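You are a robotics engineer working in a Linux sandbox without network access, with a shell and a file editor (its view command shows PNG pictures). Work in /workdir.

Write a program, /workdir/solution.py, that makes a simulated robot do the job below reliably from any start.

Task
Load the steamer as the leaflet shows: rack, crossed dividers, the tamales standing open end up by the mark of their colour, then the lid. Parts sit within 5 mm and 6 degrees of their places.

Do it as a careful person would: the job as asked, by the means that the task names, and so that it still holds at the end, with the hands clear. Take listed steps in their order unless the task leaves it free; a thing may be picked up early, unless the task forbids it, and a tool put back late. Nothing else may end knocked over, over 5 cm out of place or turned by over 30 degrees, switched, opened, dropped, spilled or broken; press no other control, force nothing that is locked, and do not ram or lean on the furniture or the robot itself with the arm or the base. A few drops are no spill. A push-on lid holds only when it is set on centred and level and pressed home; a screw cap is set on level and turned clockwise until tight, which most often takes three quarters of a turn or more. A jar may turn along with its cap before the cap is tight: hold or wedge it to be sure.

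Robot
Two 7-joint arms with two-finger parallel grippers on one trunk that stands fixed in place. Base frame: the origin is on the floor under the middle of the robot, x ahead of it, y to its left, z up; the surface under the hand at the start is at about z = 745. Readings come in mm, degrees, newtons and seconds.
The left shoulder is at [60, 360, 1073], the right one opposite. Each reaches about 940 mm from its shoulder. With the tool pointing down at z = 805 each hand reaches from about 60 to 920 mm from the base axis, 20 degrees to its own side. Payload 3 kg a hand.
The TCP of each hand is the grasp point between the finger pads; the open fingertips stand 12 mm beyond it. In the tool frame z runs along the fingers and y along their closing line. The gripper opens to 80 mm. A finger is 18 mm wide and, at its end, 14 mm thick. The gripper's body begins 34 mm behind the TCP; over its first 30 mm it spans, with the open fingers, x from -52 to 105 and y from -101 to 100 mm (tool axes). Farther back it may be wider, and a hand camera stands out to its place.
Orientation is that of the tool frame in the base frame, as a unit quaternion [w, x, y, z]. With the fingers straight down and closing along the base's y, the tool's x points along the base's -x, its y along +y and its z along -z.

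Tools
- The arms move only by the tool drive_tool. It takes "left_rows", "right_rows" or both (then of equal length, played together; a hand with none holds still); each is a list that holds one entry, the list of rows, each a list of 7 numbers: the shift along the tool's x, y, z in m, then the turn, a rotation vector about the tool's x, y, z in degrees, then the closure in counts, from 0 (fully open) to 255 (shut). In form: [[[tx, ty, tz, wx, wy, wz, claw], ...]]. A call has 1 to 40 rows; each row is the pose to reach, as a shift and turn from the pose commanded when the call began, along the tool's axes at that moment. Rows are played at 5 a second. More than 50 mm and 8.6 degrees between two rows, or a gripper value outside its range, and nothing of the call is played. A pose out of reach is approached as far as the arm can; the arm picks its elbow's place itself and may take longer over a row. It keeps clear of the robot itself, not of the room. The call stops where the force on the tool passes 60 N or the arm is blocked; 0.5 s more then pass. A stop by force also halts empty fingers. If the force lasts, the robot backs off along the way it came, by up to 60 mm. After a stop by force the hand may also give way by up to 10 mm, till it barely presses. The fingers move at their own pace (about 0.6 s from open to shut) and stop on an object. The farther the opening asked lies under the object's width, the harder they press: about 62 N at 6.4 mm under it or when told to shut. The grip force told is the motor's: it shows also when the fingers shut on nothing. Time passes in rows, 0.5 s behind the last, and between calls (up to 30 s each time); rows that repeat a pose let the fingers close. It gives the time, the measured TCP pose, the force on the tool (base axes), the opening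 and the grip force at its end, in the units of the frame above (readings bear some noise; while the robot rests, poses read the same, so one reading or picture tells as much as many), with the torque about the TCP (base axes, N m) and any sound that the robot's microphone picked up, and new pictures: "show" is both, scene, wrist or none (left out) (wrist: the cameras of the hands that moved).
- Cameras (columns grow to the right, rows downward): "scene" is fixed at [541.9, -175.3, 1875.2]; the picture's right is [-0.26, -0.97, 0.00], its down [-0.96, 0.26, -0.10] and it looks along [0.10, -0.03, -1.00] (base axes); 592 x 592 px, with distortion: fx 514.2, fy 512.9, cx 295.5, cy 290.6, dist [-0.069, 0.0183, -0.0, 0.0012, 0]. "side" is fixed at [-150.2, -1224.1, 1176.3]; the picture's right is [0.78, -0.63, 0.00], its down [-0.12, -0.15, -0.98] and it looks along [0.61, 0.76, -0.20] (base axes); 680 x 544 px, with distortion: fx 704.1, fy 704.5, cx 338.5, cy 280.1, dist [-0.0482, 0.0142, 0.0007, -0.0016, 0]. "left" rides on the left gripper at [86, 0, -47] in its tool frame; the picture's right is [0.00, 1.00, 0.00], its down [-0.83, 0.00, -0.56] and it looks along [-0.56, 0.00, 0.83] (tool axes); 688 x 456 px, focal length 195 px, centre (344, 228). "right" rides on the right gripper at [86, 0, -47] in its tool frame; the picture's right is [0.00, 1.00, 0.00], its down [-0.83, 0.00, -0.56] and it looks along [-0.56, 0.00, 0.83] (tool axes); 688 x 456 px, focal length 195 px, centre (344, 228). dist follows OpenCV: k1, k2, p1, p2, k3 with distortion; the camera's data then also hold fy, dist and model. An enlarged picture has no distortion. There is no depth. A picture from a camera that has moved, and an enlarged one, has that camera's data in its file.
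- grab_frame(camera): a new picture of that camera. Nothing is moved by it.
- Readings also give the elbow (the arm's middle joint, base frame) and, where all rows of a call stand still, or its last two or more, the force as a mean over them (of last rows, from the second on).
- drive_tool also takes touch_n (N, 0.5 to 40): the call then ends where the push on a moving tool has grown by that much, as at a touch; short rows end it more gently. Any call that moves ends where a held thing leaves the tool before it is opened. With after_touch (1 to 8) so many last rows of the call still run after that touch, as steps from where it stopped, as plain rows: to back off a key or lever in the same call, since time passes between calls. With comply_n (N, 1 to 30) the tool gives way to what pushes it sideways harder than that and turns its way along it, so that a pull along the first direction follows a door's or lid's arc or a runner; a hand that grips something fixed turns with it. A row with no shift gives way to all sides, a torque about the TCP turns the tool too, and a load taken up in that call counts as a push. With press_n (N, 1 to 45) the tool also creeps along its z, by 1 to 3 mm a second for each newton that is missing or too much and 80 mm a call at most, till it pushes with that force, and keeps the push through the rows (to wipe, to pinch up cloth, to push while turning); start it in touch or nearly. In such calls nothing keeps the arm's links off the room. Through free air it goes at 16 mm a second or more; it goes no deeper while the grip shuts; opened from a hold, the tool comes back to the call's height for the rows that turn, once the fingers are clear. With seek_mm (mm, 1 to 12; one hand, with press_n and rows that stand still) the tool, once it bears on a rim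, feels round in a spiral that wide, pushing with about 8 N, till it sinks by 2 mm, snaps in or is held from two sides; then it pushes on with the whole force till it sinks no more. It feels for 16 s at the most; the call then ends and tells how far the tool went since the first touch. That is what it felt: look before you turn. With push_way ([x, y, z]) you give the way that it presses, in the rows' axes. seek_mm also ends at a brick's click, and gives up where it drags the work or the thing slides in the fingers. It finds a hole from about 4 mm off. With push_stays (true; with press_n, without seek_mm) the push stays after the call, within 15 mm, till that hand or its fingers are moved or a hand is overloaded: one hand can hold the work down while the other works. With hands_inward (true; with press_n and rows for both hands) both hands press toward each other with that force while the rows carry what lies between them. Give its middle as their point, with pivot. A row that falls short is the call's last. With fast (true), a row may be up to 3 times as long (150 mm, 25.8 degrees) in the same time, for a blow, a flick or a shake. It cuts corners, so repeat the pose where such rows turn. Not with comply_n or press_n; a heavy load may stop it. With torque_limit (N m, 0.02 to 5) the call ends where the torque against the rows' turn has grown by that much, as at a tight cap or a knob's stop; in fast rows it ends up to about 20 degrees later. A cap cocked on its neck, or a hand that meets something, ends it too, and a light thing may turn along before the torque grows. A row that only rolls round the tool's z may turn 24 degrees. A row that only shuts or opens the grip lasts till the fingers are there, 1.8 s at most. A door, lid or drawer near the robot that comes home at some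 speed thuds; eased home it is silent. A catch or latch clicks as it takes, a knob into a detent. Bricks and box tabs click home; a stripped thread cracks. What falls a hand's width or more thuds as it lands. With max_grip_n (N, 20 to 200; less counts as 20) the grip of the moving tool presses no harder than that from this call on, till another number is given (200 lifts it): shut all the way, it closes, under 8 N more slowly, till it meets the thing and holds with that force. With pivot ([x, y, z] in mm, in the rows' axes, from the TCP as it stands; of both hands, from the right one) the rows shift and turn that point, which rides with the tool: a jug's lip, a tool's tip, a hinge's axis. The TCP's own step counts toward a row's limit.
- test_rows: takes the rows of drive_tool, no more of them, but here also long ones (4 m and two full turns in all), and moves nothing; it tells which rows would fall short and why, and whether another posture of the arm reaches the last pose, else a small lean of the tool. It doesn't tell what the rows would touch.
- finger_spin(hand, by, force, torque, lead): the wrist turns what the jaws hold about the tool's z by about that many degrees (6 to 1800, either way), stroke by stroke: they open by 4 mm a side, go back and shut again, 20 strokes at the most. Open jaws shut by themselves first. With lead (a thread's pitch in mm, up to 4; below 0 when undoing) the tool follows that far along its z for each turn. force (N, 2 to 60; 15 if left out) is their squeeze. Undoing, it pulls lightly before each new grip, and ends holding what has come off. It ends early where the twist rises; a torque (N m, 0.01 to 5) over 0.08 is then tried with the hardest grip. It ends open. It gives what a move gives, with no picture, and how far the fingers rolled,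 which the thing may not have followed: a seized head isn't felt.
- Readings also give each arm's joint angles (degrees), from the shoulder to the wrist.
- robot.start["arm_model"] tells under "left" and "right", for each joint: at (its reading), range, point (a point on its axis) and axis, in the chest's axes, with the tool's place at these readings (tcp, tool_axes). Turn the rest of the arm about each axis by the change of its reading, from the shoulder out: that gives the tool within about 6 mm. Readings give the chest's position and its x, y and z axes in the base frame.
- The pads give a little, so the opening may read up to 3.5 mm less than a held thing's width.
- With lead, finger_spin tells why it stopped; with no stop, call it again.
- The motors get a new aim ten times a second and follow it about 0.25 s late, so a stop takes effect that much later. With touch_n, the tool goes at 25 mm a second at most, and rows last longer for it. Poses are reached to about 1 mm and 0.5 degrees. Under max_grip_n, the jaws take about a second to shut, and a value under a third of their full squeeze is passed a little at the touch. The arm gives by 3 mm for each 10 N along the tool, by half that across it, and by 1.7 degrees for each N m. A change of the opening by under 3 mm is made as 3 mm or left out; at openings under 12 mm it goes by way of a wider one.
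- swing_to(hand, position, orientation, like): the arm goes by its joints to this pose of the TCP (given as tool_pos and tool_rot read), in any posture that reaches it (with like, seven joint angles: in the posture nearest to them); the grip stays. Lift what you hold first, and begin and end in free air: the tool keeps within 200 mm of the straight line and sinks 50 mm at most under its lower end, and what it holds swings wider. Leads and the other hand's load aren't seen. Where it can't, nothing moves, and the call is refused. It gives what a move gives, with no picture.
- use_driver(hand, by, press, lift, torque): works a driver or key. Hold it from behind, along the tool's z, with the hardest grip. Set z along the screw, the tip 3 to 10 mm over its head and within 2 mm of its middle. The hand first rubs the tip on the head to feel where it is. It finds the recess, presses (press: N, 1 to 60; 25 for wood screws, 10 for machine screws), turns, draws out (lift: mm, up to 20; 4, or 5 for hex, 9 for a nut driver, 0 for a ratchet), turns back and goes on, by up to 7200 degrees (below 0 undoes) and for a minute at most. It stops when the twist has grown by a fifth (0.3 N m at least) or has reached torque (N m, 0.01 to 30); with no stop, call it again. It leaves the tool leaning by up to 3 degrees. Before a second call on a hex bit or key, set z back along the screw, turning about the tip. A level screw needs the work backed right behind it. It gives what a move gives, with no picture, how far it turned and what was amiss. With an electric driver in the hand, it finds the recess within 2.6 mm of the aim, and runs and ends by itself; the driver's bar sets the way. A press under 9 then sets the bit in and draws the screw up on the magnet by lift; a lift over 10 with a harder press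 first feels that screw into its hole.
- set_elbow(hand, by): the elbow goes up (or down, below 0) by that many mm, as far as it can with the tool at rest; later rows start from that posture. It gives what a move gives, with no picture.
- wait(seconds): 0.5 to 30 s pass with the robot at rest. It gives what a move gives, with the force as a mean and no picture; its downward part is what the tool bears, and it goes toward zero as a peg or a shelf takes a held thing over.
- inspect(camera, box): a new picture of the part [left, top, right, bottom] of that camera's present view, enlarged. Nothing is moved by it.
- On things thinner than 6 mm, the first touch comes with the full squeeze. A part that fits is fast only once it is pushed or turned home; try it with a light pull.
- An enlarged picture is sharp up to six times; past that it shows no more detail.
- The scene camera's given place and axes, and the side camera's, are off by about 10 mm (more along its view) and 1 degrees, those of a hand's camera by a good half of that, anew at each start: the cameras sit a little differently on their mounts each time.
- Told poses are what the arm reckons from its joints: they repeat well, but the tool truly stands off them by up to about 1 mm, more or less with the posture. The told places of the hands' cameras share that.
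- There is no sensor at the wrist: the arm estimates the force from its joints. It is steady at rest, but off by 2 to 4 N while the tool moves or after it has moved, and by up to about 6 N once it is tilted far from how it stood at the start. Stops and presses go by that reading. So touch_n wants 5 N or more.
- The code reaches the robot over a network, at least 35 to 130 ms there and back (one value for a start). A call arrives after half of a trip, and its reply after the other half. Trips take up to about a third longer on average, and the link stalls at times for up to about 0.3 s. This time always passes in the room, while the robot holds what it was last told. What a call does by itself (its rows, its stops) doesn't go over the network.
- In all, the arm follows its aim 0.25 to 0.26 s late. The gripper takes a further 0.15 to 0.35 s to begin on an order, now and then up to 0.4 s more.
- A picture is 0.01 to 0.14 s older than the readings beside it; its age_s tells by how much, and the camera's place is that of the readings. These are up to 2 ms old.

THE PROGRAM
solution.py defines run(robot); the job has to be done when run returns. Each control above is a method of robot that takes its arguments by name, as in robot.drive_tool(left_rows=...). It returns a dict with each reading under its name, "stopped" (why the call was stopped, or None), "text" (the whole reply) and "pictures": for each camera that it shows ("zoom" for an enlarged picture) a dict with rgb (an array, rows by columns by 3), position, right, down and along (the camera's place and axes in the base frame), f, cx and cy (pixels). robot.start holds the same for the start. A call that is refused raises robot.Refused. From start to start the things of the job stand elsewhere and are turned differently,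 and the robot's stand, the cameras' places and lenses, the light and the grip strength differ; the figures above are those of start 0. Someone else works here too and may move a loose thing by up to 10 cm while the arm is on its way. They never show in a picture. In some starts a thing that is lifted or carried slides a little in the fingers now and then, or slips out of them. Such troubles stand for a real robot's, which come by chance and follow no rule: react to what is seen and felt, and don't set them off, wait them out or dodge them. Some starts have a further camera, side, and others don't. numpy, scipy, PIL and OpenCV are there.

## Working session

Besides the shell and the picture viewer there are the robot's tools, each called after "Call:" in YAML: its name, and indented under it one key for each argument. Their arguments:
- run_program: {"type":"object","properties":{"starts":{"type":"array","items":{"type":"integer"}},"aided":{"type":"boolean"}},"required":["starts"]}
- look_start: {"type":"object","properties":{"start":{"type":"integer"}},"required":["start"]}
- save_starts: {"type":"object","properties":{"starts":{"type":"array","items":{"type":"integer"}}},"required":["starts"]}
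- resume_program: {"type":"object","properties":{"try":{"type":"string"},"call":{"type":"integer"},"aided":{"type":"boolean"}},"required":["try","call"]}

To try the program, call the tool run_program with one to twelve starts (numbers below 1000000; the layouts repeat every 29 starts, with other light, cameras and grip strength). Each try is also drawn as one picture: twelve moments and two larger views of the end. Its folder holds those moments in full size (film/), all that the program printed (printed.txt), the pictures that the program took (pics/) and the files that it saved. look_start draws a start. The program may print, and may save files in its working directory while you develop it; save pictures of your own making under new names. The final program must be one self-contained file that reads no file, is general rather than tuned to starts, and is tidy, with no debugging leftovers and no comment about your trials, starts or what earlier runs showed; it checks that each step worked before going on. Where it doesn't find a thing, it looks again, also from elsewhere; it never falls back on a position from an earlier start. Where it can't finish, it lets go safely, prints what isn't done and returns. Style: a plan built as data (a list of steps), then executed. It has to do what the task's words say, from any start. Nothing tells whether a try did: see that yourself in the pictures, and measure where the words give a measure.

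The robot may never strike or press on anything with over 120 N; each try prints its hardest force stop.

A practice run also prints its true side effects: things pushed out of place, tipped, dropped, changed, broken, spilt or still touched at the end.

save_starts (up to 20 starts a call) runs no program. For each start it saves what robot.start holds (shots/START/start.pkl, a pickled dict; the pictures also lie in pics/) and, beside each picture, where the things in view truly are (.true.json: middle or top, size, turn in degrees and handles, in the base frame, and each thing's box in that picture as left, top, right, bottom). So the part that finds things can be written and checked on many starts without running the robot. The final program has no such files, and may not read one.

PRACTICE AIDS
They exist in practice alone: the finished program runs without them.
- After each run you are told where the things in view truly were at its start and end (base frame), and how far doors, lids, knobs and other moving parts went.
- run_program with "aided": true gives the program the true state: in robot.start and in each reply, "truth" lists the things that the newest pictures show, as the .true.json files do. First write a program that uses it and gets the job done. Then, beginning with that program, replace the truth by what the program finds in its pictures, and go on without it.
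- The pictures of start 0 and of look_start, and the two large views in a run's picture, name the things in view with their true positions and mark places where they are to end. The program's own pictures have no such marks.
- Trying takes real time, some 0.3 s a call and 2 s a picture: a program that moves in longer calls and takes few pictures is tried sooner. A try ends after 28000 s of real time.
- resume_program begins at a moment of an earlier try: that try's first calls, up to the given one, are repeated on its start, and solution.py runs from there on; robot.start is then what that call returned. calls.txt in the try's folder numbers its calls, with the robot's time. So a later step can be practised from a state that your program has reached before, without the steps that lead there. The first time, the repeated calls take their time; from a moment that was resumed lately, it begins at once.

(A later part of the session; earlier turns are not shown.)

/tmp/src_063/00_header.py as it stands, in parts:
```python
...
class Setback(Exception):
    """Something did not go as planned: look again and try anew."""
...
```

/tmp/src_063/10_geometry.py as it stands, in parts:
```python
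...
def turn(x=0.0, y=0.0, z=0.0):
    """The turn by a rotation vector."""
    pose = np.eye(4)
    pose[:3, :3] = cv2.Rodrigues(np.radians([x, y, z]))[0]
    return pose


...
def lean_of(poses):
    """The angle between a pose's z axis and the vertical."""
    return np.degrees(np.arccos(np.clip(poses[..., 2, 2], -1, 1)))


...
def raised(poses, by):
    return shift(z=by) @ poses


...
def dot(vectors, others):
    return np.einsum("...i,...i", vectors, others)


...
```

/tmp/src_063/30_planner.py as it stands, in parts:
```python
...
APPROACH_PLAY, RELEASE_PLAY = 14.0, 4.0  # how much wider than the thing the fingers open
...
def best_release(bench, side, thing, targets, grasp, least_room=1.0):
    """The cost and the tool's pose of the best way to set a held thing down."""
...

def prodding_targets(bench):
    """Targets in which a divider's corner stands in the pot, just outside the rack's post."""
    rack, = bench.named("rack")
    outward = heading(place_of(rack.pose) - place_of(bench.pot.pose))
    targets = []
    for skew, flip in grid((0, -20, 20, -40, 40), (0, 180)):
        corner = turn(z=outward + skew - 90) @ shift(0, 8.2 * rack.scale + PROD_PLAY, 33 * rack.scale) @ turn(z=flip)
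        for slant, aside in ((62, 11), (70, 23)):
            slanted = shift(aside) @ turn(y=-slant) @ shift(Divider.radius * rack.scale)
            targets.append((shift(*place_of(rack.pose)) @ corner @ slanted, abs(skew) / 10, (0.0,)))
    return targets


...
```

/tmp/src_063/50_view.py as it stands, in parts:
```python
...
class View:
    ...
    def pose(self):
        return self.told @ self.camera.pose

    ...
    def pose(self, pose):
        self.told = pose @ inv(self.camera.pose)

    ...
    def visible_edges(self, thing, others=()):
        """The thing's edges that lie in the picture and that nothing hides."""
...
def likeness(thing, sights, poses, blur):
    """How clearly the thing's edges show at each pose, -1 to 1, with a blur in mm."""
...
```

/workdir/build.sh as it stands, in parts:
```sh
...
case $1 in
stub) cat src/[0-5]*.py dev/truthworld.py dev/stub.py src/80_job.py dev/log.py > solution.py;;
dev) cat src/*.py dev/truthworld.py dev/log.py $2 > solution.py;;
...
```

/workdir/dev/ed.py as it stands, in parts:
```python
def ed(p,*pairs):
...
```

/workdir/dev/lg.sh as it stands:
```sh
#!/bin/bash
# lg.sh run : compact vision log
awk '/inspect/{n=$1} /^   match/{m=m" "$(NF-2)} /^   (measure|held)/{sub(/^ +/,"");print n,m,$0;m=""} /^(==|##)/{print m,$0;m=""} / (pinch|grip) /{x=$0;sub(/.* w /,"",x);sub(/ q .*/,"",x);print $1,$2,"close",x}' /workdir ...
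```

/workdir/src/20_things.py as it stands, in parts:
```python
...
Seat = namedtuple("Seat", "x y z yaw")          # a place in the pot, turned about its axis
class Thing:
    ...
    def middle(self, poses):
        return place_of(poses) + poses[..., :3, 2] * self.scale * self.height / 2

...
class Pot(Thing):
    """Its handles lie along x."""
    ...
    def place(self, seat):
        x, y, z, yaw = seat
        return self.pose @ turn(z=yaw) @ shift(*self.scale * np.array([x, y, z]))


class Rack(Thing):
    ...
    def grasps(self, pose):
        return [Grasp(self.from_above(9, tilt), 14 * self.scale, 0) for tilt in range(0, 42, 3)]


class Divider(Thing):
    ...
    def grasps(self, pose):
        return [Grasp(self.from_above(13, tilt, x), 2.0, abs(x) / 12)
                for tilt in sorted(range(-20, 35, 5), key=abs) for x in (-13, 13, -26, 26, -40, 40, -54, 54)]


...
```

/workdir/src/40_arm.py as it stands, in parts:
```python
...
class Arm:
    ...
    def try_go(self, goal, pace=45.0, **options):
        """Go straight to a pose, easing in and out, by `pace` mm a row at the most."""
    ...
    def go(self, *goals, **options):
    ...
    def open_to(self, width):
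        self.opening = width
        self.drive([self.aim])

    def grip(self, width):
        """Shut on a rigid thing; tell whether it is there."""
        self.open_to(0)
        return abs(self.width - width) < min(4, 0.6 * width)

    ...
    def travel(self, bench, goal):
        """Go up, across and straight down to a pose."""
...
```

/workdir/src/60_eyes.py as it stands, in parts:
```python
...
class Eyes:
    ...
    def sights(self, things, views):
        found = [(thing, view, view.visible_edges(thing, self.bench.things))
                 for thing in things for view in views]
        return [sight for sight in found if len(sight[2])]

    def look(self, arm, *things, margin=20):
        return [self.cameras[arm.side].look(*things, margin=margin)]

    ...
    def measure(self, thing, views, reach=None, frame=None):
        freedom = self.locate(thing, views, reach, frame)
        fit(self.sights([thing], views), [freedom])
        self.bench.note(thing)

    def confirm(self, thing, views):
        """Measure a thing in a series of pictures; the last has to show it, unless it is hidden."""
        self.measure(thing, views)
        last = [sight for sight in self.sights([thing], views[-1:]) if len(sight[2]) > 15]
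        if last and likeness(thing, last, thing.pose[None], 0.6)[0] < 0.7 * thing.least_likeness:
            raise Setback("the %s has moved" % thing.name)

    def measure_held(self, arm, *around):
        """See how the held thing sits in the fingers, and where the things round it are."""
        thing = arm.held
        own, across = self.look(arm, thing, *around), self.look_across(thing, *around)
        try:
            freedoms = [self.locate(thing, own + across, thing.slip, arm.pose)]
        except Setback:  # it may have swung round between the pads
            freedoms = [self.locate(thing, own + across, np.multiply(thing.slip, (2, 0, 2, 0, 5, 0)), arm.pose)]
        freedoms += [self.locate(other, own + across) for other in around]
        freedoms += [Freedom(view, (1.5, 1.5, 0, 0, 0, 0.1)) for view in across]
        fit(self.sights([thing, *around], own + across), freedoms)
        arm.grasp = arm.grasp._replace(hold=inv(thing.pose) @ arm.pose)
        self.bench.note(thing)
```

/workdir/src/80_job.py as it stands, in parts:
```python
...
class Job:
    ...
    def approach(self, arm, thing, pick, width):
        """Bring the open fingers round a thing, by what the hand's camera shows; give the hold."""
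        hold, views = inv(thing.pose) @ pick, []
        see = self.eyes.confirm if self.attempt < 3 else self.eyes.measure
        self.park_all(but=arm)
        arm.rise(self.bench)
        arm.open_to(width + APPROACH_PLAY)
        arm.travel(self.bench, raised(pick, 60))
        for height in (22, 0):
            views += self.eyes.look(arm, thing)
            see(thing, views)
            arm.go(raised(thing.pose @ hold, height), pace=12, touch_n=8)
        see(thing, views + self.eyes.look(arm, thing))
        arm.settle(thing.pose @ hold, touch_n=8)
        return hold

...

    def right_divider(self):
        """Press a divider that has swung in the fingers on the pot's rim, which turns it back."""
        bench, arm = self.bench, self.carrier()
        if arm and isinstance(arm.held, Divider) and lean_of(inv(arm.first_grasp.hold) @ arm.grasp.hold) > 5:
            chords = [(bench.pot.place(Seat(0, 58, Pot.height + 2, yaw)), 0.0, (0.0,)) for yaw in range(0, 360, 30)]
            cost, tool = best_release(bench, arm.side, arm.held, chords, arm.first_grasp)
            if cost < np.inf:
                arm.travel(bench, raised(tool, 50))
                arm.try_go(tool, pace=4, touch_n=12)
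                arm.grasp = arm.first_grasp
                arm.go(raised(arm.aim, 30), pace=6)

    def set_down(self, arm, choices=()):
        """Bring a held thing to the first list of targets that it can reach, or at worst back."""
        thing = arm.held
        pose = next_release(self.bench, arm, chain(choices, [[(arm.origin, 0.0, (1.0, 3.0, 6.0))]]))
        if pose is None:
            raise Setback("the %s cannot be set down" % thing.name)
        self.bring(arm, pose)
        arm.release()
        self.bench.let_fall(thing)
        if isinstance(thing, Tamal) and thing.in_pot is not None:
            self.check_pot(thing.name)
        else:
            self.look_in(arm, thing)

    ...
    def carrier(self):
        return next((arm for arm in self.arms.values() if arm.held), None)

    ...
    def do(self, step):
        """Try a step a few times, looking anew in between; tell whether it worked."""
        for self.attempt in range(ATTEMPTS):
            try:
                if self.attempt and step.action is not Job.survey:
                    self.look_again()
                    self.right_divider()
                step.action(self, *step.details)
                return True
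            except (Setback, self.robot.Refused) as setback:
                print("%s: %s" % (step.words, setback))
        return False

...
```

Call:
run_program:
  starts: [275,272,276,278,280,281]
  aided: true

```text
start 275: the program ran to its end; ended at 492 s after 264 calls; force stops 0; side effects: none; picture: runs/066_start275/film.png
truly, at the start (base frame, mm): steamer pot middle [809.0, -189.0, 843.0], turned -92.0 degrees; steamer rack middle [888.0, 64.0, 791.0], turned -94.0 degrees; lower divider middle [874.0, -65.0, 813.0], turned -4.0 degrees; upper divider middle [853.0, -344.0, 813.0], turned -4.0 degrees; green tamal middle [657.0, -598.0, 808.0], turned 61.0 degrees; green tamal middle [645.0, -377.0, 818.0], turned -94.0 degrees; green tamal middle [747.0, 61.0, 818.0], turned -94.0 degrees; red tamal middle [709.0, -453.0, 818.0], turned -94.0 degrees; red tamal middle [742.0, -9.0, 818.0], turned -94.0 degrees; red tamal middle [683.0, 137.0, 818.0], turned -94.0 degrees; pink tamal middle [714.0, -382.0, 818.0], turned -94.0 degrees; pink tamal middle [752.0, 132.0, 818.0], turned -94.0 degrees; pink tamal middle [678.0, 66.0, 818.0], turned -94.0 degrees; yellow tamal middle [704.0, -524.0, 818.0], turned -94.0 degrees; yellow tamal middle [640.0, -448.0, 818.0], turned -94.0 degrees; yellow tamal middle [673.0, -4.0, 818.0], turned -94.0 degrees
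truly, at the end (base frame, mm): steamer pot middle [719.0, -223.0, 843.0], turned -90.0 degrees; steamer rack middle [719.0, -223.0, 795.0], turned -94.0 degrees; lower divider middle [858.0, -63.0, 813.0], turned -4.0 degrees; upper divider middle [853.0, -344.0, 813.0], turned -4.0 degrees; green tamal middle [657.0, -598.0, 808.0], turned 61.0 degrees; green tamal middle [645.0, -377.0, 818.0], turned -94.0 degrees; green tamal middle [747.0, 61.0, 818.0], turned -94.0 degrees; red tamal middle [709.0, -453.0, 818.0], turned -94.0 degrees; red tamal middle [742.0, -9.0, 818.0], turned -94.0 degrees; red tamal middle [683.0, 137.0, 818.0], turned -94.0 degrees; pink tamal middle [714.0, -382.0, 818.0], turned -94.0 degrees; pink tamal middle [752.0, 132.0, 818.0], turned -94.0 degrees; pink tamal middle [678.0, 66.0, 818.0], turned -94.0 degrees; yellow tamal middle [703.0, -524.0, 818.0], turned -94.0 degrees; yellow tamal middle [640.0, -448.0, 818.0], turned -94.0 degrees; yellow tamal middle [673.0, -4.0, 818.0], turned -94.0 degrees
put in the lower divider: the lower divider has shifted in the fingers
put in the lower divider: the lower divider has shifted in the fingers
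put in the lower divider: the lower divider has shifted in the fingers
put in the lower divider: the lower divider has shifted in the fingers
put in the lower divider: the lower divider has shifted in the fingers
put in the lower divider: the lower divider has shifted in the fingers
Not done: put in the lower divider; cross it with the upper divider; stand each green tamal by its mark; stand each red tamal by its mark; stand each pink tamal by its mark; stand each yellow tamal by its mark; see that all tamales stand; put on the lid; clear the hands
  ! 259 right leave_off [-2.7  0.9 -1.7] ['stopped in row 24 (right hand): the force on the t']

start 272: the program ran to its end; ended at 1468 s after 984 calls; force stops 0; side effects: none; picture: runs/066_start272/film.png
truly, at the start (base frame, mm): steamer pot middle [740.0, -136.0, 837.0], turned -93.0 degrees; steamer rack middle [821.0, 131.0, 787.0], turned 159.0 degrees; lower divider middle [819.0, -2.0, 808.0], turned -3.0 degrees; upper divider middle [806.0, -274.0, 808.0], turned -3.0 degrees; green tamal middle [640.0, -498.0, 813.0], turned -55.0 degrees; green tamal middle [604.0, -312.0, 813.0], turned -93.0 degrees; green tamal middle [692.0, 118.0, 813.0], turned -93.0 degrees; red tamal middle [668.0, -384.0, 813.0], turned -93.0 degrees; red tamal middle [689.0, 49.0, 813.0], turned -93.0 degrees; red tamal middle [629.0, 190.0, 813.0], turned -93.0 degrees; pink tamal middle [671.0, -315.0, 813.0], turned -93.0 degrees; pink tamal middle [683.0, 226.0, 813.0], turned 97.0 degrees; pink tamal middle [625.0, 121.0, 813.0], turned -93.0 degrees; yellow tamal middle [765.0, -531.0, 804.0], turned -52.0 degrees; yellow tamal middle [601.0, -381.0, 813.0], turned -93.0 degrees; yellow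 tamal middle [622.0, 52.0, 813.0], turned -93.0 degrees
truly, at the end (base frame, mm): steamer pot middle [674.0, -145.0, 837.0], turned -92.0 degrees; steamer rack middle [674.0, -146.0, 791.0], turned 129.0 degrees; lower divider middle [674.0, -145.0, 839.0], turned 89.0 degrees; upper divider middle [675.0, -145.0, 839.0], turned 179.0 degrees; green tamal middle [694.0, -206.0, 844.0], turned 153.0 degrees; green tamal middle [737.0, -167.0, 844.0], turned -37.0 degrees; green tamal middle [703.0, -171.0, 844.0], turned -87.0 degrees; red tamal middle [697.0, -84.0, 844.0], turned -36.0 degrees; red tamal middle [735.0, -126.0, 844.0], turned 75.0 degrees; red tamal middle [703.0, -120.0, 844.0], turned -17.0 degrees; pink tamal middle [655.0, -86.0, 844.0], turned 146.0 degrees; pink tamal middle [649.0, -119.0, 844.0], turned -176.0 degrees; pink tamal middle [615.0, -122.0, 844.0], turned 54.0 degrees; yellow tamal middle [649.0, -173.0, 844.0], turned 164.0 degrees; yellow tamal middle [615.0, -163.0, 844.0], turned -92.0 degrees; yellow tamal middle [652.0, -207.0, 844.0], turned 168.0 degrees
  ! 739 right cross travel bring [-0.4 -0.9 -1.2] ['heard: thud']
stand each yellow tamal by its mark: the yellow tamal has slipped out
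stand each yellow tamal by its mark: the yellow tamal is not where it should be
stand each yellow tamal by its mark: the yellow tamal is not where it should be
stand each yellow tamal by its mark: the yellow tamal is not where it should be
stand each yellow tamal by its mark: the yellow tamal is not where it should be
The steamer is loaded.

start 276: the simulator could not run this start; take another

start 278: the program ran to its end; ended at 1075 s after 783 calls; force stops 0; side effects: none; picture: runs/066_start278/film.png
truly, at the start (base frame, mm): steamer pot middle [752.0, -172.0, 831.0], turned -91.0 degrees; steamer rack middle [835.0, 99.0, 779.0], turned -91.0 degrees; lower divider middle [828.0, -31.0, 801.0], turned -1.0 degrees; upper divider middle [824.0, -312.0, 801.0], turned -1.0 degrees; green tamal middle [616.0, -501.0, 806.0], turned -91.0 degrees; green tamal middle [618.0, -358.0, 806.0], turned -91.0 degrees; green tamal middle [693.0, 89.0, 806.0], turned -91.0 degrees; red tamal middle [686.0, -430.0, 806.0], turned -91.0 degrees; red tamal middle [692.0, 17.0, 806.0], turned -91.0 degrees; red tamal middle [625.0, 161.0, 806.0], turned -91.0 degrees; pink tamal middle [687.0, -359.0, 806.0], turned -91.0 degrees; pink tamal middle [791.0, 194.0, 806.0], turned -174.0 degrees; pink tamal middle [624.0, 89.0, 806.0], turned -91.0 degrees; yellow tamal middle [682.0, -543.0, 806.0], turned -12.0 degrees; yellow tamal middle [617.0, -429.0, 806.0], turned -91.0 degrees; yellow tamal middle [623.0, 18.0, 806.0], turned -91.0 degrees
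truly, at the end (base frame, mm): steamer pot middle [684.0, -184.0, 831.0], turned -90.0 degrees; steamer rack middle [684.0, -184.0, 783.0], turned -120.0 degrees; lower divider middle [685.0, -185.0, 833.0], turned -90.0 degrees; upper divider middle [686.0, -184.0, 833.0], turned -180.0 degrees; green tamal middle [705.0, -247.0, 838.0], turned 19.0 degrees; green tamal middle [749.0, -207.0, 838.0], turned -39.0 degrees; green tamal middle [712.0, -212.0, 838.0], turned -90.0 degrees; red tamal middle [704.0, -121.0, 838.0], turned -20.0 degrees; red tamal middle [712.0, -157.0, 838.0], turned -167.0 degrees; red tamal middle [750.0, -164.0, 838.0], turned 20.0 degrees; pink tamal middle [661.0, -120.0, 838.0], turned -112.0 degrees; pink tamal middle [653.0, -161.0, 838.0], turned 135.0 degrees; pink tamal middle [619.0, -161.0, 838.0], turned 39.0 degrees; yellow tamal middle [620.0, -208.0, 838.0], turned 89.0 degrees; yellow tamal middle [659.0, -212.0, 838.0], turned 169.0 degrees; yellow tamal middle [663.0, -246.0, 838.0], turned -64.0 degrees
The steamer is loaded.

start 280: the program ran to its end; ended at 1281 s after 883 calls; force stops 0; side effects: none; picture: runs/066_start280/film.png
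truly, at the start (base frame, mm): steamer pot middle [748.0, -18.0, 836.0], turned -84.0 degrees; steamer rack middle [794.0, 248.0, 787.0], turned -84.0 degrees; lower divider middle [803.0, 124.0, 808.0], turned 6.0 degrees; upper divider middle [832.0, -142.0, 808.0], turned 6.0 degrees; green tamal middle [658.0, -345.0, 812.0], turned -84.0 degrees; green tamal middle [600.0, -219.0, 803.0], turned 127.0 degrees; green tamal middle [661.0, 220.0, 812.0], turned -84.0 degrees; red tamal middle [716.0, -270.0, 812.0], turned -84.0 degrees; red tamal middle [669.0, 153.0, 812.0], turned -84.0 degrees; red tamal middle [588.0, 281.0, 812.0], turned -84.0 degrees; pink tamal middle [708.0, -203.0, 812.0], turned -84.0 degrees; pink tamal middle [666.0, 330.0, 812.0], turned 137.0 degrees; pink tamal middle [596.0, 213.0, 812.0], turned -84.0 degrees; yellow tamal middle [729.0, -388.0, 812.0], turned 111.0 degrees; yellow tamal middle [650.0, -278.0, 812.0], turned -84.0 degrees; yellow tamal middle [603.0, 146.0, 812.0], turned -84.0 degrees
truly, at the end (base frame, mm): steamer pot middle [683.0, -10.0, 836.0], turned -83.0 degrees; steamer rack middle [684.0, -12.0, 791.0], turned -73.0 degrees; lower divider middle [683.0, -11.0, 838.0], turned 97.0 degrees; upper divider middle [683.0, -11.0, 838.0], turned 7.0 degrees; green tamal middle [711.0, -68.0, 842.0], turned 22.0 degrees; green tamal middle [745.0, -24.0, 842.0], turned 152.0 degrees; green tamal middle [710.0, -34.0, 842.0], turned 145.0 degrees; red tamal middle [705.0, 19.0, 842.0], turned 42.0 degrees; red tamal middle [741.0, 18.0, 842.0], turned -115.0 degrees; red tamal middle [696.0, 51.0, 842.0], turned -155.0 degrees; pink tamal middle [619.0, 6.0, 842.0], turned 115.0 degrees; pink tamal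 middle [655.0, 15.0, 842.0], turned 114.0 degrees; pink tamal middle [655.0, 48.0, 842.0], turned 173.0 degrees; yellow tamal middle [662.0, -40.0, 842.0], turned 9.0 degrees; yellow tamal middle [670.0, -74.0, 842.0], turned 24.0 degrees; yellow tamal middle [628.0, -36.0, 842.0], turned -138.0 degrees
put in the rack: the rack is not where it should be
The steamer is loaded.

start 281: the program ran to its end; ended at 1197 s after 811 calls; force stops 0; side effects: none; picture: runs/066_start281/film.png
truly, at the start (base frame, mm): steamer pot middle [748.0, -91.0, 825.0], turned -85.0 degrees; steamer rack middle [800.0, 169.0, 776.0], turned -85.0 degrees; lower divider middle [806.0, 48.0, 797.0], turned 5.0 degrees; upper divider middle [828.0, -214.0, 797.0], turned 5.0 degrees; green tamal middle [652.0, -409.0, 801.0], turned -85.0 degrees; green tamal middle [640.0, -276.0, 801.0], turned -85.0 degrees; green tamal middle [670.0, 146.0, 801.0], turned -85.0 degrees; red tamal middle [711.0, -337.0, 801.0], turned -85.0 degrees; red tamal middle [675.0, 80.0, 801.0], turned -85.0 degrees; red tamal middle [599.0, 207.0, 801.0], turned -85.0 degrees; pink tamal middle [705.0, -271.0, 801.0], turned -85.0 degrees; pink tamal middle [670.0, 295.0, 792.0], turned 63.0 degrees; pink tamal middle [605.0, 140.0, 801.0], turned -85.0 degrees; yellow tamal middle [716.0, -404.0, 801.0], turned -85.0 degrees; yellow tamal middle [646.0, -343.0, 801.0], turned -85.0 degrees; yellow tamal middle [611.0, 74.0, 801.0], turned -85.0 degrees
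truly, at the end (base frame, mm): steamer pot middle [685.0, -95.0, 824.0], turned -84.0 degrees; steamer rack middle [685.0, -94.0, 780.0], turned -119.0 degrees; lower divider middle [685.0, -95.0, 826.0], turned -84.0 degrees; upper divider middle [686.0, -96.0, 826.0], turned -174.0 degrees; green tamal middle [711.0, -152.0, 831.0], turned -159.0 degrees; green tamal middle [745.0, -111.0, 831.0], turned -38.0 degrees; green tamal middle [713.0, -117.0, 831.0], turned 101.0 degrees; red tamal middle [742.0, -67.0, 831.0], turned 161.0 degrees; red tamal middle [700.0, -34.0, 831.0], turned 31.0 degrees; red tamal middle [710.0, -66.0, 831.0], turned -149.0 degrees; pink tamal middle [658.0, -37.0, 831.0], turned -109.0 degrees; pink tamal middle [660.0, -71.0, 831.0], turned 169.0 degrees; pink tamal middle [622.0, -82.0, 831.0], turned 52.0 degrees; yellow tamal middle [626.0, -122.0, 831.0], turned -79.0 degrees; yellow tamal middle [661.0, -123.0, 831.0], turned 71.0 degrees; yellow tamal middle [673.0, -158.0, 831.0], turned 8.0 degrees
The steamer is loaded.
```

```bash
cd /workdir; ls runs/066_start276 2>/dev/null | head -3; awk '/== approach lower/{f=1} f' runs/066_start275/log.txt | grep -E "held|right_div|^##|leave_off| take " | grep -v inspect | sed -E 's/ q \[.*\]//; s/ +/ /g; s/ pot err.*//' | cut -c1-150 | head -44; echo; dev/lg.sh 066_start272 | awk '/slipped/{f=1} f' | cut -c1-120 | head -60
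```

```text
103 174.8 r approach take load_over_rack [ 350.5 -377.9 1088.8] F [-2.6 0.1 -1.2] w 16.5 0.1
105 182.7 r travel approach take [858.5 -62.1 920.7] F [-1.2 0.5 -1.2] w 16.5 0.0
107 185.1 r approach take load_over_rack [857.9 -61.3 883.5] F [-1.2 1. 0.3] w 16.5 0.0
109 186.9 r approach take load_over_rack [859. -61.8 861.3] F [-2.4 0.2 -0.8] w 16.5 0.1
111 188.1 r settle approach take [858.8 -61.7 861.5] F [-2.5 0.7 -1. ] w 16.5 0.1
112 189.3 r grip close_on take [858.8 -61.9 861.5] F [-2.3 0.5 -1. ] w 2.2 20.7
113 191.1 r take load_over_rack [859.1 -62.3 896.5] F [-2.5 0.5 -1.6] w 2.2 21.3
 held [-18.5 -0.1 47. ] lower divider err [-0.2 -0.2 0.4] lean 13.5/15 yaw 0.4 inpot [ -0.9 -13. 226.2]
## put in the lower divider: the lower divider has shifted in the fingers
134 237.8 r cross travel right_divider [ 673.1 -179. 1070.4] F [-1.2 -0.9 -0.8] w 2.2 20.8
135 242.3 r right_divider [ 673.7 -178.9 1021.4] F [1.6 0.9 0.4] w 2.2 21.0
136 244.5 r right_divider [ 673.2 -178.9 1050.5] F [-0.7 -0.3 -1.4] w 2.2 21.4
 held [-18.8 -0. 47. ] lower divider err [0.2 1. 0.6] lean 14.8/15 yaw 0.4 inpot [ 0.3 11.8 227.6]
## put in the lower divider: the lower divider has shifted in the fingers
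163 290.6 r cross travel right_divider [ 673.2 -179.7 1071. ] F [-1.6 -0.2 -1.7] w 2.2 20.9
164 295.0 r right_divider [ 674.1 -179.5 1021.4] F [ 0.4 -0.1 0.2] w 2.2 20.9
165 297.3 r right_divider [ 673.3 -179.5 1050.7] F [-1.5 -1. -2.4] w 2.2 20.9
 held [-19.5 -0.1 47.4] lower divider err [-0.3 0.9 0.8] lean 15.0/15 yaw 0.3 inpot [ -0.3 12.8 227.8]
## put in the lower divider: the lower divider has shifted in the fingers
194 346.0 r cross travel right_divider [ 657.3 -208.1 1071.2] F [-1.3 -0.6 -0.8] w 2.2 20.8
195 350.4 r right_divider [ 657.2 -207.5 1021.7] F [ 0.5 1.9 -0.1] w 2.2 21.0
196 352.7 r right_divider [ 657.9 -207.8 1051.2] F [-0.5 -0.5 -0.4] w 2.2 20.5
 held [-20. 0. 48.2] lower divider err [ 0.1 1.3 -0.9] lean 15.3/15 yaw 0.4 inpot [ -1. 13.3 225.8]
## put in the lower divider: the lower divider has shifted in the fingers
217 391.8 r cross travel right_divider [ 673.2 -179.6 1071.2] F [-2. -0.7 -1.4] w 2.2 21.0
218 396.2 r right_divider [ 673.6 -179.2 1021.8] F [ 1.8 -0.2 0. ] w 2.2 20.9
219 398.4 r right_divider [ 673.4 -179.5 1051.2] F [-1.2 -0.7 -2.2] w 2.2 20.9
 held [-19.7 -0.4 47.2] lower divider err [0.3 0.5 0.7] lean 15.3/15 yaw 0.2 inpot [ 0.5 12.5 227.6]
## put in the lower divider: the lower divider has shifted in the fingers
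246 444.9 r cross travel right_divider [ 672.6 -179.9 1071. ] F [-1.4 -0.4 -1.6] w 2.2 21.3
247 449.3 r right_divider [ 673.8 -180. 1021.9] F [ 1.9 1.2 -0.5] w 2.2 21.2
248 451.6 r right_divider [ 672.9 -179.9 1051.2] F [-1.3 -0.8 -1.1] w 2.2 20.4
 held [-19.5 -0.1 46.8] lower divider err [-0.1 0.7 1.3] lean 15.4/15 yaw 0.2 inpot [ -0.1 12.8 228.3]
## put in the lower divider: the lower divider has shifted in the fingers
## Not done: put in the lower divider; cross it with the upper divider; stand each green tamal by its mark; stand each red tamal by its mark; stand ea
257 471.9 r cross travel leave_off [ 858.6 -61.6 1065.7] F [-2.1 2. -1.3] w 2.2 20.4
258 474.4 r travel leave_off [859.1 -61.3 928.2] F [-3. 0.5 -0.2] w 2.2 21.1
259 479.7 r leave_off [858.8 -60.9 883.3] F [-2.7 0.9 -1.7] w 2.2 21.4 stopped in row 24 (right hand): the force on the tool changed by as much as was
## ! 259 right leave_off [-2.7 0.9 -1.7] ['stopped in row 24 (right hand): the force on the t']
260 481.1 r release leave_off [858.8 -60.9 883.7] F [-3.3 0.7 -1. ] w 6.4 0.1
264 492.2 r park leave_off [ 350.8 -380.1 1087.2] F [-1.6 0. -1. ] w 79.9 0.0

 ## stand each yellow by its mark: the yellow tamal has slipped out
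765 0.62 0.62 m pot [-0.7 0. 0.6] 0.1/0 yaw 0.4
765 0.59 0.59 m lid ?
768 0.67 -0.00 0.67 -0.00 0.67 -0.02 0.40 0.40 m yellow [-0.5 -0.7 0.9] 0.0/0
 == approach yellow right 15
 0.00 ## stand each yellow by its mark: the yellow tamal is not where it should be
803 0.61 0.61 m pot [-0.5 0.1 0.5] 0.1/0 yaw 0.4
803 0.59 0.59 m lid ?
803 0.40 0.40 m yellow [-0.4 -0.6 1.2] 0.1/0
 == approach yellow right 15
 0.00 ## stand each yellow by its mark: the yellow tamal is not where it should be
840 0.61 0.61 m pot [-0.6 0. 0.6] 0.1/0 yaw 0.4
840 0.60 0.60 m lid ?
840 0.40 0.40 m yellow [-0.6 -0.7 1.4] 0.1/0
 == approach yellow right 15
 0.00 ## stand each yellow by its mark: the yellow tamal is not where it should be
871 0.62 0.62 m pot [-0.4 0. 0.4] 0.1/0 yaw 0.5
871 0.58 0.58 m lid ?
871 0.41 0.41 m yellow [-0.3 -0.7 1.6] 0.2/0
 == approach yellow right 15
 0.00 ## stand each yellow by its mark: the yellow tamal is not where it should be
901 0.61 0.61 m pot [-0.6 0. 0.6] 0.1/0 yaw 0.5
901 0.59 0.59 m lid ?
901 0.40 0.40 m yellow [-0.3 -0.7 1.8] 0.2/0
 == approach yellow right 15
905 0.48 m yellow [-0.4 -1.3 1.8] 0.2/0
907 0.49 m yellow [-0.3 -1.8 1.9] 0.2/0
909 0.49 m yellow [-0.3 -2. 2.] 0.2/0
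912 1375.5 close 28.5 0.0
913 1376.9 close 25.5 0.2
914 1378.1 close 32.5 0.0
915 1379.1 close 27.6 0.1
916 1380.5 close 24.8 0.7
917 1381.5 close 31.9 0.0
918 1382.5 close 26.8 0.0
919 1383.8 close 24.4 2.1
932 0.46 0.45 held [11.3 -0.3 50.7] yellow [1.2 -0.7 1.9] 0.1/0 inpot [-26.6 -26.2 229.2] pot [0.3 -0. 0.5] 0.1/0 yaw 0.
935 0.48 0.47 held [11.2 -0.1 50.4] yellow [1.2 -1. 1.3] 0.4/0 inpot [-26.7 -26.5 214.7] pot [0.4 -0.1 0.4] 0.1/0 yaw 0.
946 0.65 0.55 m yellow [0.1 0.4 0.] 2.6/0 inpot [-24.5 -28.1 83.5]
946 0.55 m yellow [0.3 0.4 -0.] 1.8/0 inpot [-20.3 -63.1 83.5]
946 0.52 m yellow [-0.3 -0.6 0.] 3.0/0 inpot [-59.1 -20.1 83.4]
947 0.64 0.51 m green [-0.4 -1. 0.4] 0.6/0 inpot [20.9 -61.3 84.]
947 0.34 m red [-0.4 -2.2 -0.3] 3.3/0 inpot [59.7 18.6 83.2]
947 0.52 m pink [1.1 0.8 0.3] 3.0/0 inpot [-20. 59.4 83.7]
947 0.54 m yellow [0.1 0.4 0.] 2.6/0 inpot [-24.5 -28.2 83.5]
947 0.48 m green [-0.3 -0.9 -0.1] 0.8/0 inpot [62.9 -21. 83.5]
947 0.44 m red [-1.2 0.1 0.5] 1.2/0 inpot [19.6 61.8 83.9]
947 0.51 m pink [1. 0.3 0.1] 1.6/0 inpot [-25.1 25.8 83.4]
947 0.55 m yellow [0.4 0.4 -0.] 1.8/0 inpot [-20.3 -63.1 83.5]
947 0.42 m green [-0.4 0.2 0.4] 2.1/0 inpot [28.9 -24.9 84.]
947 0.45 m red [-1.5 -0.5 -0.] 1.1/0 inpot [26.4 25.4 83.4]
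947 0.50 m pink [0.5 -1.6 0.3] 2.7/0 inpot [-59.5 19.9 83.6]
947 0.52 m yellow [-0.3 -0.6 0.] 3.0/0 inpot [-59.1 -20.2 83.4]
 == approach lid right 0
951 0.63 m lid ?
953 0.64 m lid ?
955 0.63 m lid ?
958 1435.7 close 31.5 35.9
964 0.39 0.46 held [0.8 -0.2 21.1] lid ? pot [-1.2 1.6 0.2] 0.1/0 yaw 0.3
971 0.41 0.50 held [0.5 -0.3 21.] lid ? pot [-1.6 2.2 0.3] 0.1/0 yaw 0.4
```

```bash
cd /workdir && python3 - <<'EOF'
import sys; sys.path.insert(0,'dev')
from ed import ed
ed('src/60_eyes.py',
('    def confirm','    def measure_held'),
'''    def confirm(self, thing, views, warily):
        """Measure a thing in a series of pictures, unless something hides it in the last one."""
        if len(views[-1].visible_edges(thing, self.bench.things)) > 15:
            self.measure(thing, views)
            lately = likeness(thing, self.sights([thing], views[-1:]), thing.pose[None], 0.6)[0]
            if warily and lately < 0.7 * thing.least_likeness:
                raise Setback("the %s has moved" % thing.name)

''')
ed('src/30_planner.py',
'''def prodding_targets''','''def best_regrip(bench, arm):
    """The tool's pose that rests the held divider on the pot's rim, and a grasp near its middle."""
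    divider, pot = arm.held, bench.pot
    chords = [(pot.place(Seat(0, 58, Pot.height + 2, yaw)), 0.0, (0.0,)) for yaw in range(0, 360, 30)]
    cost, tool = best_release(bench, arm.side, divider, chords, arm.first_grasp)
    if cost == np.inf:
        raise Setback("the %s cannot be rested on the pot" % divider.name)
    seat = [(pot.place(pot.seats[divider.name]), 0.0, divider.falls)]
    grasp = min(divider.grasps(divider.pose),
                key=lambda one: 9 * one.cost + best_release(bench, arm.side, divider, seat, one)[0])
    spin = turn(z=180 * (dot(grasp.hold[:, 1], arm.grasp.hold[:, 1]) < 0))
    return tool, grasp._replace(hold=spin @ grasp.hold)


def prodding_targets''')
ed('src/80_job.py',
('    def right_divider','    def set_down(self, arm'),
'''    def regrip(self):
        """Rest a divider that has sagged in the fingers on the pot's rim, and hold it anew."""
        arm = self.carrier()
        if arm and isinstance(arm.held, Divider) and lean_of(inv(arm.first_grasp.hold) @ arm.grasp.hold) > 5:
            tool, grasp = best_regrip(self.bench, arm)
            arm.travel(self.bench, raised(tool, 50))
            arm.try_go(tool, pace=4, touch_n=12)
            arm.open_to(grasp.width + RELEASE_PLAY)
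            arm.try_go(arm.aim @ inv(arm.first_grasp.hold) @ grasp.hold, pace=4)
            arm.grasp = arm.first_grasp = grasp
            arm.grip(grasp.width)
            arm.go(raised(arm.aim, 30), pace=6)

''',
'self.right_divider()','self.regrip()',
'''        see = self.eyes.confirm if self.attempt < 3 else self.eyes.measure
''','',
'''        hold, views = inv(thing.pose) @ pick, []''','''        hold, views, warily = inv(thing.pose) @ pick, [], self.attempt < 3''',
'see(thing, views)','self.eyes.confirm(thing, views, warily)',
'see(thing, views + self.eyes.look(arm, thing))','self.eyes.confirm(thing, views + self.eyes.look(arm, thing), warily)')
EOF
./build.sh dev
```

```text
1947 solution.py
```

Call:
run_program:
  starts: [275,305,282,283,284,286]
  aided: true

```text
start 275: the program ran to its end; ended at 435 s after 255 calls; force stops 0; side effects: none; picture: runs/067_start275/film.png
truly, at the start (base frame, mm): steamer pot middle [809.0, -189.0, 843.0], turned -92.0 degrees; steamer rack middle [888.0, 64.0, 791.0], turned -94.0 degrees; lower divider middle [874.0, -65.0, 813.0], turned -4.0 degrees; upper divider middle [853.0, -344.0, 813.0], turned -4.0 degrees; green tamal middle [657.0, -598.0, 808.0], turned 61.0 degrees; green tamal middle [645.0, -377.0, 818.0], turned -94.0 degrees; green tamal middle [747.0, 61.0, 818.0], turned -94.0 degrees; red tamal middle [709.0, -453.0, 818.0], turned -94.0 degrees; red tamal middle [742.0, -9.0, 818.0], turned -94.0 degrees; red tamal middle [683.0, 137.0, 818.0], turned -94.0 degrees; pink tamal middle [714.0, -382.0, 818.0], turned -94.0 degrees; pink tamal middle [752.0, 132.0, 818.0], turned -94.0 degrees; pink tamal middle [678.0, 66.0, 818.0], turned -94.0 degrees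; yellow tamal middle [704.0, -524.0, 818.0], turned -94.0 degrees; yellow tamal middle [640.0, -448.0, 818.0], turned -94.0 degrees; yellow tamal middle [673.0, -4.0, 818.0], turned -94.0 degrees
truly, at the end (base frame, mm): steamer pot middle [718.0, -223.0, 843.0], turned -89.0 degrees; steamer rack middle [719.0, -223.0, 795.0], turned -93.0 degrees; lower divider middle [718.0, -221.0, 842.0], turned -7.0 degrees; upper divider middle [853.0, -344.0, 813.0], turned -4.0 degrees; green tamal middle [657.0, -598.0, 808.0], turned 61.0 degrees; green tamal middle [645.0, -377.0, 818.0], turned -94.0 degrees; green tamal middle [747.0, 61.0, 818.0], turned -94.0 degrees; red tamal middle [709.0, -453.0, 818.0], turned -94.0 degrees; red tamal middle [742.0, -9.0, 818.0], turned -94.0 degrees; red tamal middle [683.0, 137.0, 818.0], turned -94.0 degrees; pink tamal middle [714.0, -382.0, 818.0], turned -94.0 degrees; pink tamal middle [752.0, 132.0, 818.0], turned -94.0 degrees; pink tamal middle [678.0, 66.0, 818.0], turned -94.0 degrees; yellow tamal middle [703.0, -524.0, 818.0], turned -94.0 degrees; yellow tamal middle [640.0, -448.0, 818.0], turned -94.0 degrees; yellow tamal middle [673.0, -4.0, 818.0], turned -94.0 degrees
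put in the lower divider: the lower divider has shifted in the fingers
put in the lower divider: the lower divider has slipped out
put in the lower divider: the lower divider does not show
put in the lower divider: the lower divider does not show
put in the lower divider: the lower divider does not show
put in the lower divider: the lower divider does not show
Not done: put in the lower divider; cross it with the upper divider; stand each green tamal by its mark; stand each red tamal by its mark; stand each pink tamal by its mark; stand each yellow tamal by its mark; see that all tamales stand; put on the lid; clear the hands

start 305: the program ran to its end; ended at 1228 s after 847 calls; force stops 0; side effects: none; picture: runs/067_start305/film.png
truly, at the start (base frame, mm): steamer pot middle [795.0, -178.0, 841.0], turned -93.0 degrees; steamer rack middle [888.0, 85.0, 791.0], turned -93.0 degrees; lower divider middle [876.0, -43.0, 812.0], turned -3.0 degrees; upper divider middle [860.0, -318.0, 812.0], turned -3.0 degrees; green tamal middle [675.0, -525.0, 817.0], turned -91.0 degrees; green tamal middle [656.0, -355.0, 817.0], turned -93.0 degrees; green tamal middle [748.0, 80.0, 817.0], turned -93.0 degrees; red tamal middle [720.0, -429.0, 817.0], turned -93.0 degrees; red tamal middle [744.0, 10.0, 817.0], turned -93.0 degrees; red tamal middle [684.0, 154.0, 817.0], turned -93.0 degrees; pink tamal middle [724.0, -359.0, 817.0], turned -93.0 degrees; pink tamal middle [758.0, 224.0, 807.0], turned 82.0 degrees; pink tamal middle [680.0, 84.0, 817.0], turned -93.0 degrees; yellow tamal middle [716.0, -499.0, 817.0], turned -93.0 degrees; yellow tamal middle [652.0, -425.0, 817.0], turned -93.0 degrees; yellow tamal middle [676.0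, 14.0, 817.0], turned -93.0 degrees
truly, at the end (base frame, mm): steamer pot middle [727.0, -203.0, 841.0], turned -93.0 degrees; steamer rack middle [725.0, -203.0, 794.0], turned -96.0 degrees; lower divider middle [727.0, -204.0, 843.0], turned 88.0 degrees; upper divider middle [726.0, -203.0, 843.0], turned -3.0 degrees; green tamal middle [789.0, -226.0, 848.0], turned -114.0 degrees; green tamal middle [745.0, -266.0, 848.0], turned 164.0 degrees; green tamal middle [754.0, -232.0, 848.0], turned -87.0 degrees; red tamal middle [752.0, -140.0, 848.0], turned -26.0 degrees; red tamal middle [792.0, -185.0, 848.0], turned -106.0 degrees; red tamal middle [756.0, -177.0, 848.0], turned -16.0 degrees; pink tamal middle [705.0, -139.0, 848.0], turned -78.0 degrees; pink tamal middle [700.0, -175.0, 848.0], turned -20.0 degrees; pink tamal middle [666.0, -178.0, 848.0], turned 83.0 degrees; yellow tamal middle [706.0, -263.0, 848.0], turned -15.0 degrees; yellow tamal middle [699.0, -230.0, 848.0], turned -157.0 degrees; yellow tamal middle [665.0, -222.0, 848.0], turned -46.0 degrees
slide the pot within reach: the pot is not where it should be
  ! 838 right lower bring set_down [ 0.5 -2.  -0.8] ['stopped in row 4 (right hand): the force on the to']
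The steamer is loaded.

start 282: the program ran to its end; ended at 1482 s after 1013 calls; force stops 0; side effects: none; picture: runs/067_start282/film.png
truly, at the start (base frame, mm): steamer pot middle [753.0, -180.0, 828.0], turned -91.0 degrees; steamer rack middle [832.0, 73.0, 780.0], turned -91.0 degrees; lower divider middle [825.0, -48.0, 800.0], turned -1.0 degrees; upper divider middle [820.0, -311.0, 800.0], turned -1.0 degrees; green tamal middle [624.0, -486.0, 805.0], turned -91.0 degrees; green tamal middle [627.0, -353.0, 805.0], turned -91.0 degrees; green tamal middle [700.0, 64.0, 805.0], turned -91.0 degrees; red tamal middle [690.0, -421.0, 805.0], turned -91.0 degrees; red tamal middle [698.0, -3.0, 805.0], turned -91.0 degrees; red tamal middle [592.0, 128.0, 796.0], turned -91.0 degrees; pink tamal middle [691.0, -354.0, 805.0], turned -91.0 degrees; pink tamal middle [701.0, 130.0, 805.0], turned -91.0 degrees; pink tamal middle [635.0, 65.0, 805.0], turned -91.0 degrees; yellow tamal middle [689.0, -487.0, 805.0], turned -91.0 degrees; yellow tamal middle [625.0, -419.0, 805.0], turned -91.0 degrees; yellow tamal middle [634.0, -2.0, 805.0], turned -91.0 degrees
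truly, at the end (base frame, mm): steamer pot middle [689.0, -191.0, 828.0], turned -90.0 degrees; steamer rack middle [690.0, -190.0, 784.0], turned -162.0 degrees; lower divider middle [689.0, -191.0, 830.0], turned -90.0 degrees; upper divider middle [690.0, -190.0, 830.0], turned -180.0 degrees; green tamal middle [707.0, -245.0, 834.0], turned -175.0 degrees; green tamal middle [748.0, -210.0, 834.0], turned -154.0 degrees; green tamal middle [716.0, -213.0, 834.0], turned -23.0 degrees; red tamal middle [707.0, -131.0, 834.0], turned -34.0 degrees; red tamal middle [711.0, -162.0, 834.0], turned -174.0 degrees; red tamal middle [748.0, -168.0, 834.0], turned 37.0 degrees; pink tamal middle [663.0, -163.0, 834.0], turned -171.0 degrees; pink tamal middle [670.0, -132.0, 834.0], turned -162.0 degrees; pink tamal middle [628.0, -168.0, 834.0], turned 39.0 degrees; yellow tamal middle [665.0, -219.0, 834.0], turned -6.0 degrees; yellow tamal middle [632.0, -210.0, 834.0], turned 49.0 degrees; yellow tamal middle [671.0, -250.0, 834.0], turned -67.0 degrees
put in the rack: the rack is not where it should be
stand each yellow tamal by its mark: the yellow tamal has shifted in the fingers
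  ! 820 right lower bring set_down [ 0.2  2.5 -1.9] ['stopped in row 4 (right hand): the force on the to']
put on the lid: the lid does not go down
  ! 850 right lower bring set_down [ 0.6  2.1 -1.3] ['stopped in row 4 (right hand): the force on the to']
put on the lid: the lid does not go down
  ! 887 right lower bring set_down [-0.9  1.2 -2.4] ['stopped in row 4 (right hand): the force on the to']
put on the lid: the lid does not go down
  ! 930 right lower bring set_down [ 0.4  0.7 -3.4] ['stopped in row 4 (right hand): the force on the to']
put on the lid: the lid does not go down
  ! 959 right lower bring set_down [-0.1  1.8 -1.1] ['stopped in row 4 (right hand): the force on the to']
put on the lid: the lid does not go down
  ! 991 right lower bring set_down [ 1.3  1.8 -2.4] ['stopped in row 4 (right hand): the force on the to']
put on the lid: the lid does not go down
Not done: put on the lid; clear the hands

start 283: the program ran to its end; ended at 1101 s after 796 calls; force stops 0; side effects: none; picture: runs/067_start283/film.png
truly, at the start (base frame, mm): steamer pot middle [749.0, -278.0, 834.0], turned -93.0 degrees; steamer rack middle [840.0, -23.0, 784.0], turned -93.0 degrees; lower divider middle [828.0, -147.0, 805.0], turned -3.0 degrees; upper divider middle [812.0, -415.0, 805.0], turned -3.0 degrees; green tamal middle [615.0, -674.0, 800.0], turned -80.0 degrees; green tamal middle [568.0, -461.0, 800.0], turned 129.0 degrees; green tamal middle [705.0, -27.0, 810.0], turned -93.0 degrees; red tamal middle [675.0, -522.0, 810.0], turned -93.0 degrees; red tamal middle [701.0, -95.0, 810.0], turned -93.0 degrees; red tamal middle [642.0, 45.0, 810.0], turned -93.0 degrees; pink tamal middle [679.0, -454.0, 810.0], turned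 -93.0 degrees; pink tamal middle [714.0, 86.0, 810.0], turned -162.0 degrees; pink tamal middle [638.0, -23.0, 810.0], turned -93.0 degrees; yellow tamal middle [674.0, -636.0, 810.0], turned 84.0 degrees; yellow tamal middle [609.0, -518.0, 810.0], turned -93.0 degrees; yellow tamal middle [634.0, -91.0, 810.0], turned -93.0 degrees
truly, at the end (base frame, mm): steamer pot middle [687.0, -272.0, 834.0], turned -93.0 degrees; steamer rack middle [685.0, -272.0, 788.0], turned -115.0 degrees; lower divider middle [686.0, -272.0, 835.0], turned 87.0 degrees; upper divider middle [687.0, -272.0, 835.0], turned -3.0 degrees; green tamal middle [712.0, -299.0, 840.0], turned -161.0 degrees; green tamal middle [704.0, -334.0, 840.0], turned -62.0 degrees; green tamal middle [745.0, -296.0, 840.0], turned -98.0 degrees; red tamal middle [716.0, -248.0, 840.0], turned -115.0 degrees; red tamal middle [749.0, -255.0, 840.0], turned 62.0 degrees; red tamal middle [710.0, -212.0, 840.0], turned -45.0 degrees; pink tamal middle [625.0, -247.0, 840.0], turned 112.0 degrees; pink tamal middle [662.0, -245.0, 840.0], turned -165.0 degrees; pink tamal middle [669.0, -213.0, 840.0], turned -178.0 degrees; yellow tamal middle [663.0, -329.0, 840.0], turned -166.0 degrees; yellow tamal middle [625.0, -289.0, 840.0], turned -79.0 degrees; yellow tamal middle [658.0, -295.0, 840.0], turned 52.0 degrees
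The steamer is loaded.

start 284: the program ran to its end; ended at 1366 s after 943 calls; force stops 0; side effects: none; picture: runs/067_start284/film.png
truly, at the start (base frame, mm): steamer pot middle [813.0, -147.0, 829.0], turned 92.0 degrees; steamer rack middle [833.0, 102.0, 779.0], turned -94.0 degrees; lower divider middle [820.0, -24.0, 800.0], turned -4.0 degrees; upper divider middle [802.0, -298.0, 800.0], turned -4.0 degrees; green tamal middle [593.0, -522.0, 805.0], turned -16.0 degrees; green tamal middle [599.0, -332.0, 805.0], turned -94.0 degrees; green tamal middle [695.0, 99.0, 805.0], turned -94.0 degrees; red tamal middle [661.0, -406.0, 805.0], turned -94.0 degrees; red tamal middle [690.0, 30.0, 805.0], turned -94.0 degrees; red tamal middle [632.0, 173.0, 805.0], turned -94.0 degrees; pink tamal middle [666.0, -337.0, 805.0], turned -94.0 degrees; pink tamal middle [752.0, 238.0, 795.0], turned -73.0 degrees; pink tamal middle [627.0, 103.0, 805.0], turned -94.0 degrees; yellow tamal middle [657.0, -476.0, 805.0], turned -94.0 degrees; yellow tamal middle [594.0, -402.0, 805.0], turned -94.0 degrees; yellow tamal middle [623.0, 34.0, 805.0], turned -94.0 degrees
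truly, at the end (base frame, mm): steamer pot middle [672.0, -170.0, 829.0], turned 90.0 degrees; steamer rack middle [671.0, -170.0, 782.0], turned -63.0 degrees; lower divider middle [672.0, -171.0, 831.0], turned -90.0 degrees; upper divider middle [672.0, -170.0, 831.0], turned 0.0 degrees; green tamal middle [649.0, -108.0, 835.0], turned -106.0 degrees; green tamal middle [610.0, -150.0, 835.0], turned -5.0 degrees; green tamal middle [645.0, -141.0, 835.0], turned -75.0 degrees; red tamal middle [651.0, -233.0, 835.0], turned 169.0 degrees; red tamal middle [608.0, -191.0, 835.0], turned -30.0 degrees; red tamal middle [645.0, -197.0, 835.0], turned -5.0 degrees; pink tamal middle [692.0, -233.0, 835.0], turned 75.0 degrees; pink tamal middle [703.0, -199.0, 835.0], turned 169.0 degrees; pink tamal middle [736.0, -191.0, 835.0], turned -144.0 degrees; yellow tamal middle [694.0, -106.0, 835.0], turned -12.0 degrees; yellow tamal middle [735.0, -150.0, 835.0], turned 45.0 degrees; yellow tamal middle [700.0, -144.0, 835.0], turned -135.0 degrees
  ! 369 right approach take [0.1 0.3 1.3] ['stopped in row 3 (right hand): the force on the to']
stand each green tamal by its mark: the right hand met something
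stand each green tamal by its mark: no grasp brings the green tamal to its place
The steamer is loaded.

start 286: the program ran to its end; ended at 1178 s after 786 calls; force stops 0; side effects: none; picture: runs/067_start286/film.png
truly, at the start (base frame, mm): steamer pot middle [759.0, -104.0, 831.0], turned -94.0 degrees; steamer rack middle [856.0, 159.0, 781.0], turned -94.0 degrees; lower divider middle [842.0, 31.0, 802.0], turned -4.0 degrees; upper divider middle [823.0, -246.0, 802.0], turned -4.0 degrees; green tamal middle [629.0, -461.0, 807.0], turned 154.0 degrees; green tamal middle [617.0, -280.0, 807.0], turned -94.0 degrees; green tamal middle [716.0, 156.0, 807.0], turned -94.0 degrees; red tamal middle [680.0, -355.0, 807.0], turned -94.0 degrees; red tamal middle [711.0, 86.0, 807.0], turned -94.0 degrees; red tamal middle [652.0, 231.0, 807.0], turned -94.0 degrees; pink tamal middle [685.0, -285.0, 807.0], turned -94.0 degrees; pink tamal middle [720.0, 226.0, 807.0], turned -94.0 degrees; pink tamal middle [647.0, 160.0, 807.0], turned -94.0 degrees; yellow tamal middle [741.0, -503.0, 797.0], turned -6.0 degrees; yellow tamal middle [612.0, -350.0, 807.0], turned -94.0 degrees; yellow tamal middle [642.0, 90.0, 807.0], turned -94.0 degrees
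truly, at the end (base frame, mm): steamer pot middle [691.0, -112.0, 831.0], turned -92.0 degrees; steamer rack middle [691.0, -112.0, 785.0], turned -86.0 degrees; lower divider middle [691.0, -113.0, 833.0], turned -92.0 degrees; upper divider middle [691.0, -112.0, 833.0], turned 178.0 degrees; green tamal middle [752.0, -135.0, 838.0], turned -58.0 degrees; green tamal middle [709.0, -175.0, 838.0], turned -95.0 degrees; green tamal middle [717.0, -138.0, 838.0], turned 104.0 degrees; red tamal middle [715.0, -49.0, 838.0], turned 3.0 degrees; red tamal middle [756.0, -92.0, 838.0], turned 74.0 degrees; red tamal middle [720.0, -85.0, 838.0], turned 174.0 degrees; pink tamal middle [665.0, -83.0, 838.0], turned 163.0 degrees; pink tamal middle [672.0, -50.0, 838.0], turned -147.0 degrees; pink tamal middle [628.0, -89.0, 838.0], turned 75.0 degrees; yellow tamal middle [661.0, -134.0, 838.0], turned -147.0 degrees; yellow tamal middle [627.0, -130.0, 838.0], turned -76.0 degrees; yellow tamal middle [668.0, -173.0, 838.0], turned -37.0 degrees
The steamer is loaded.
```

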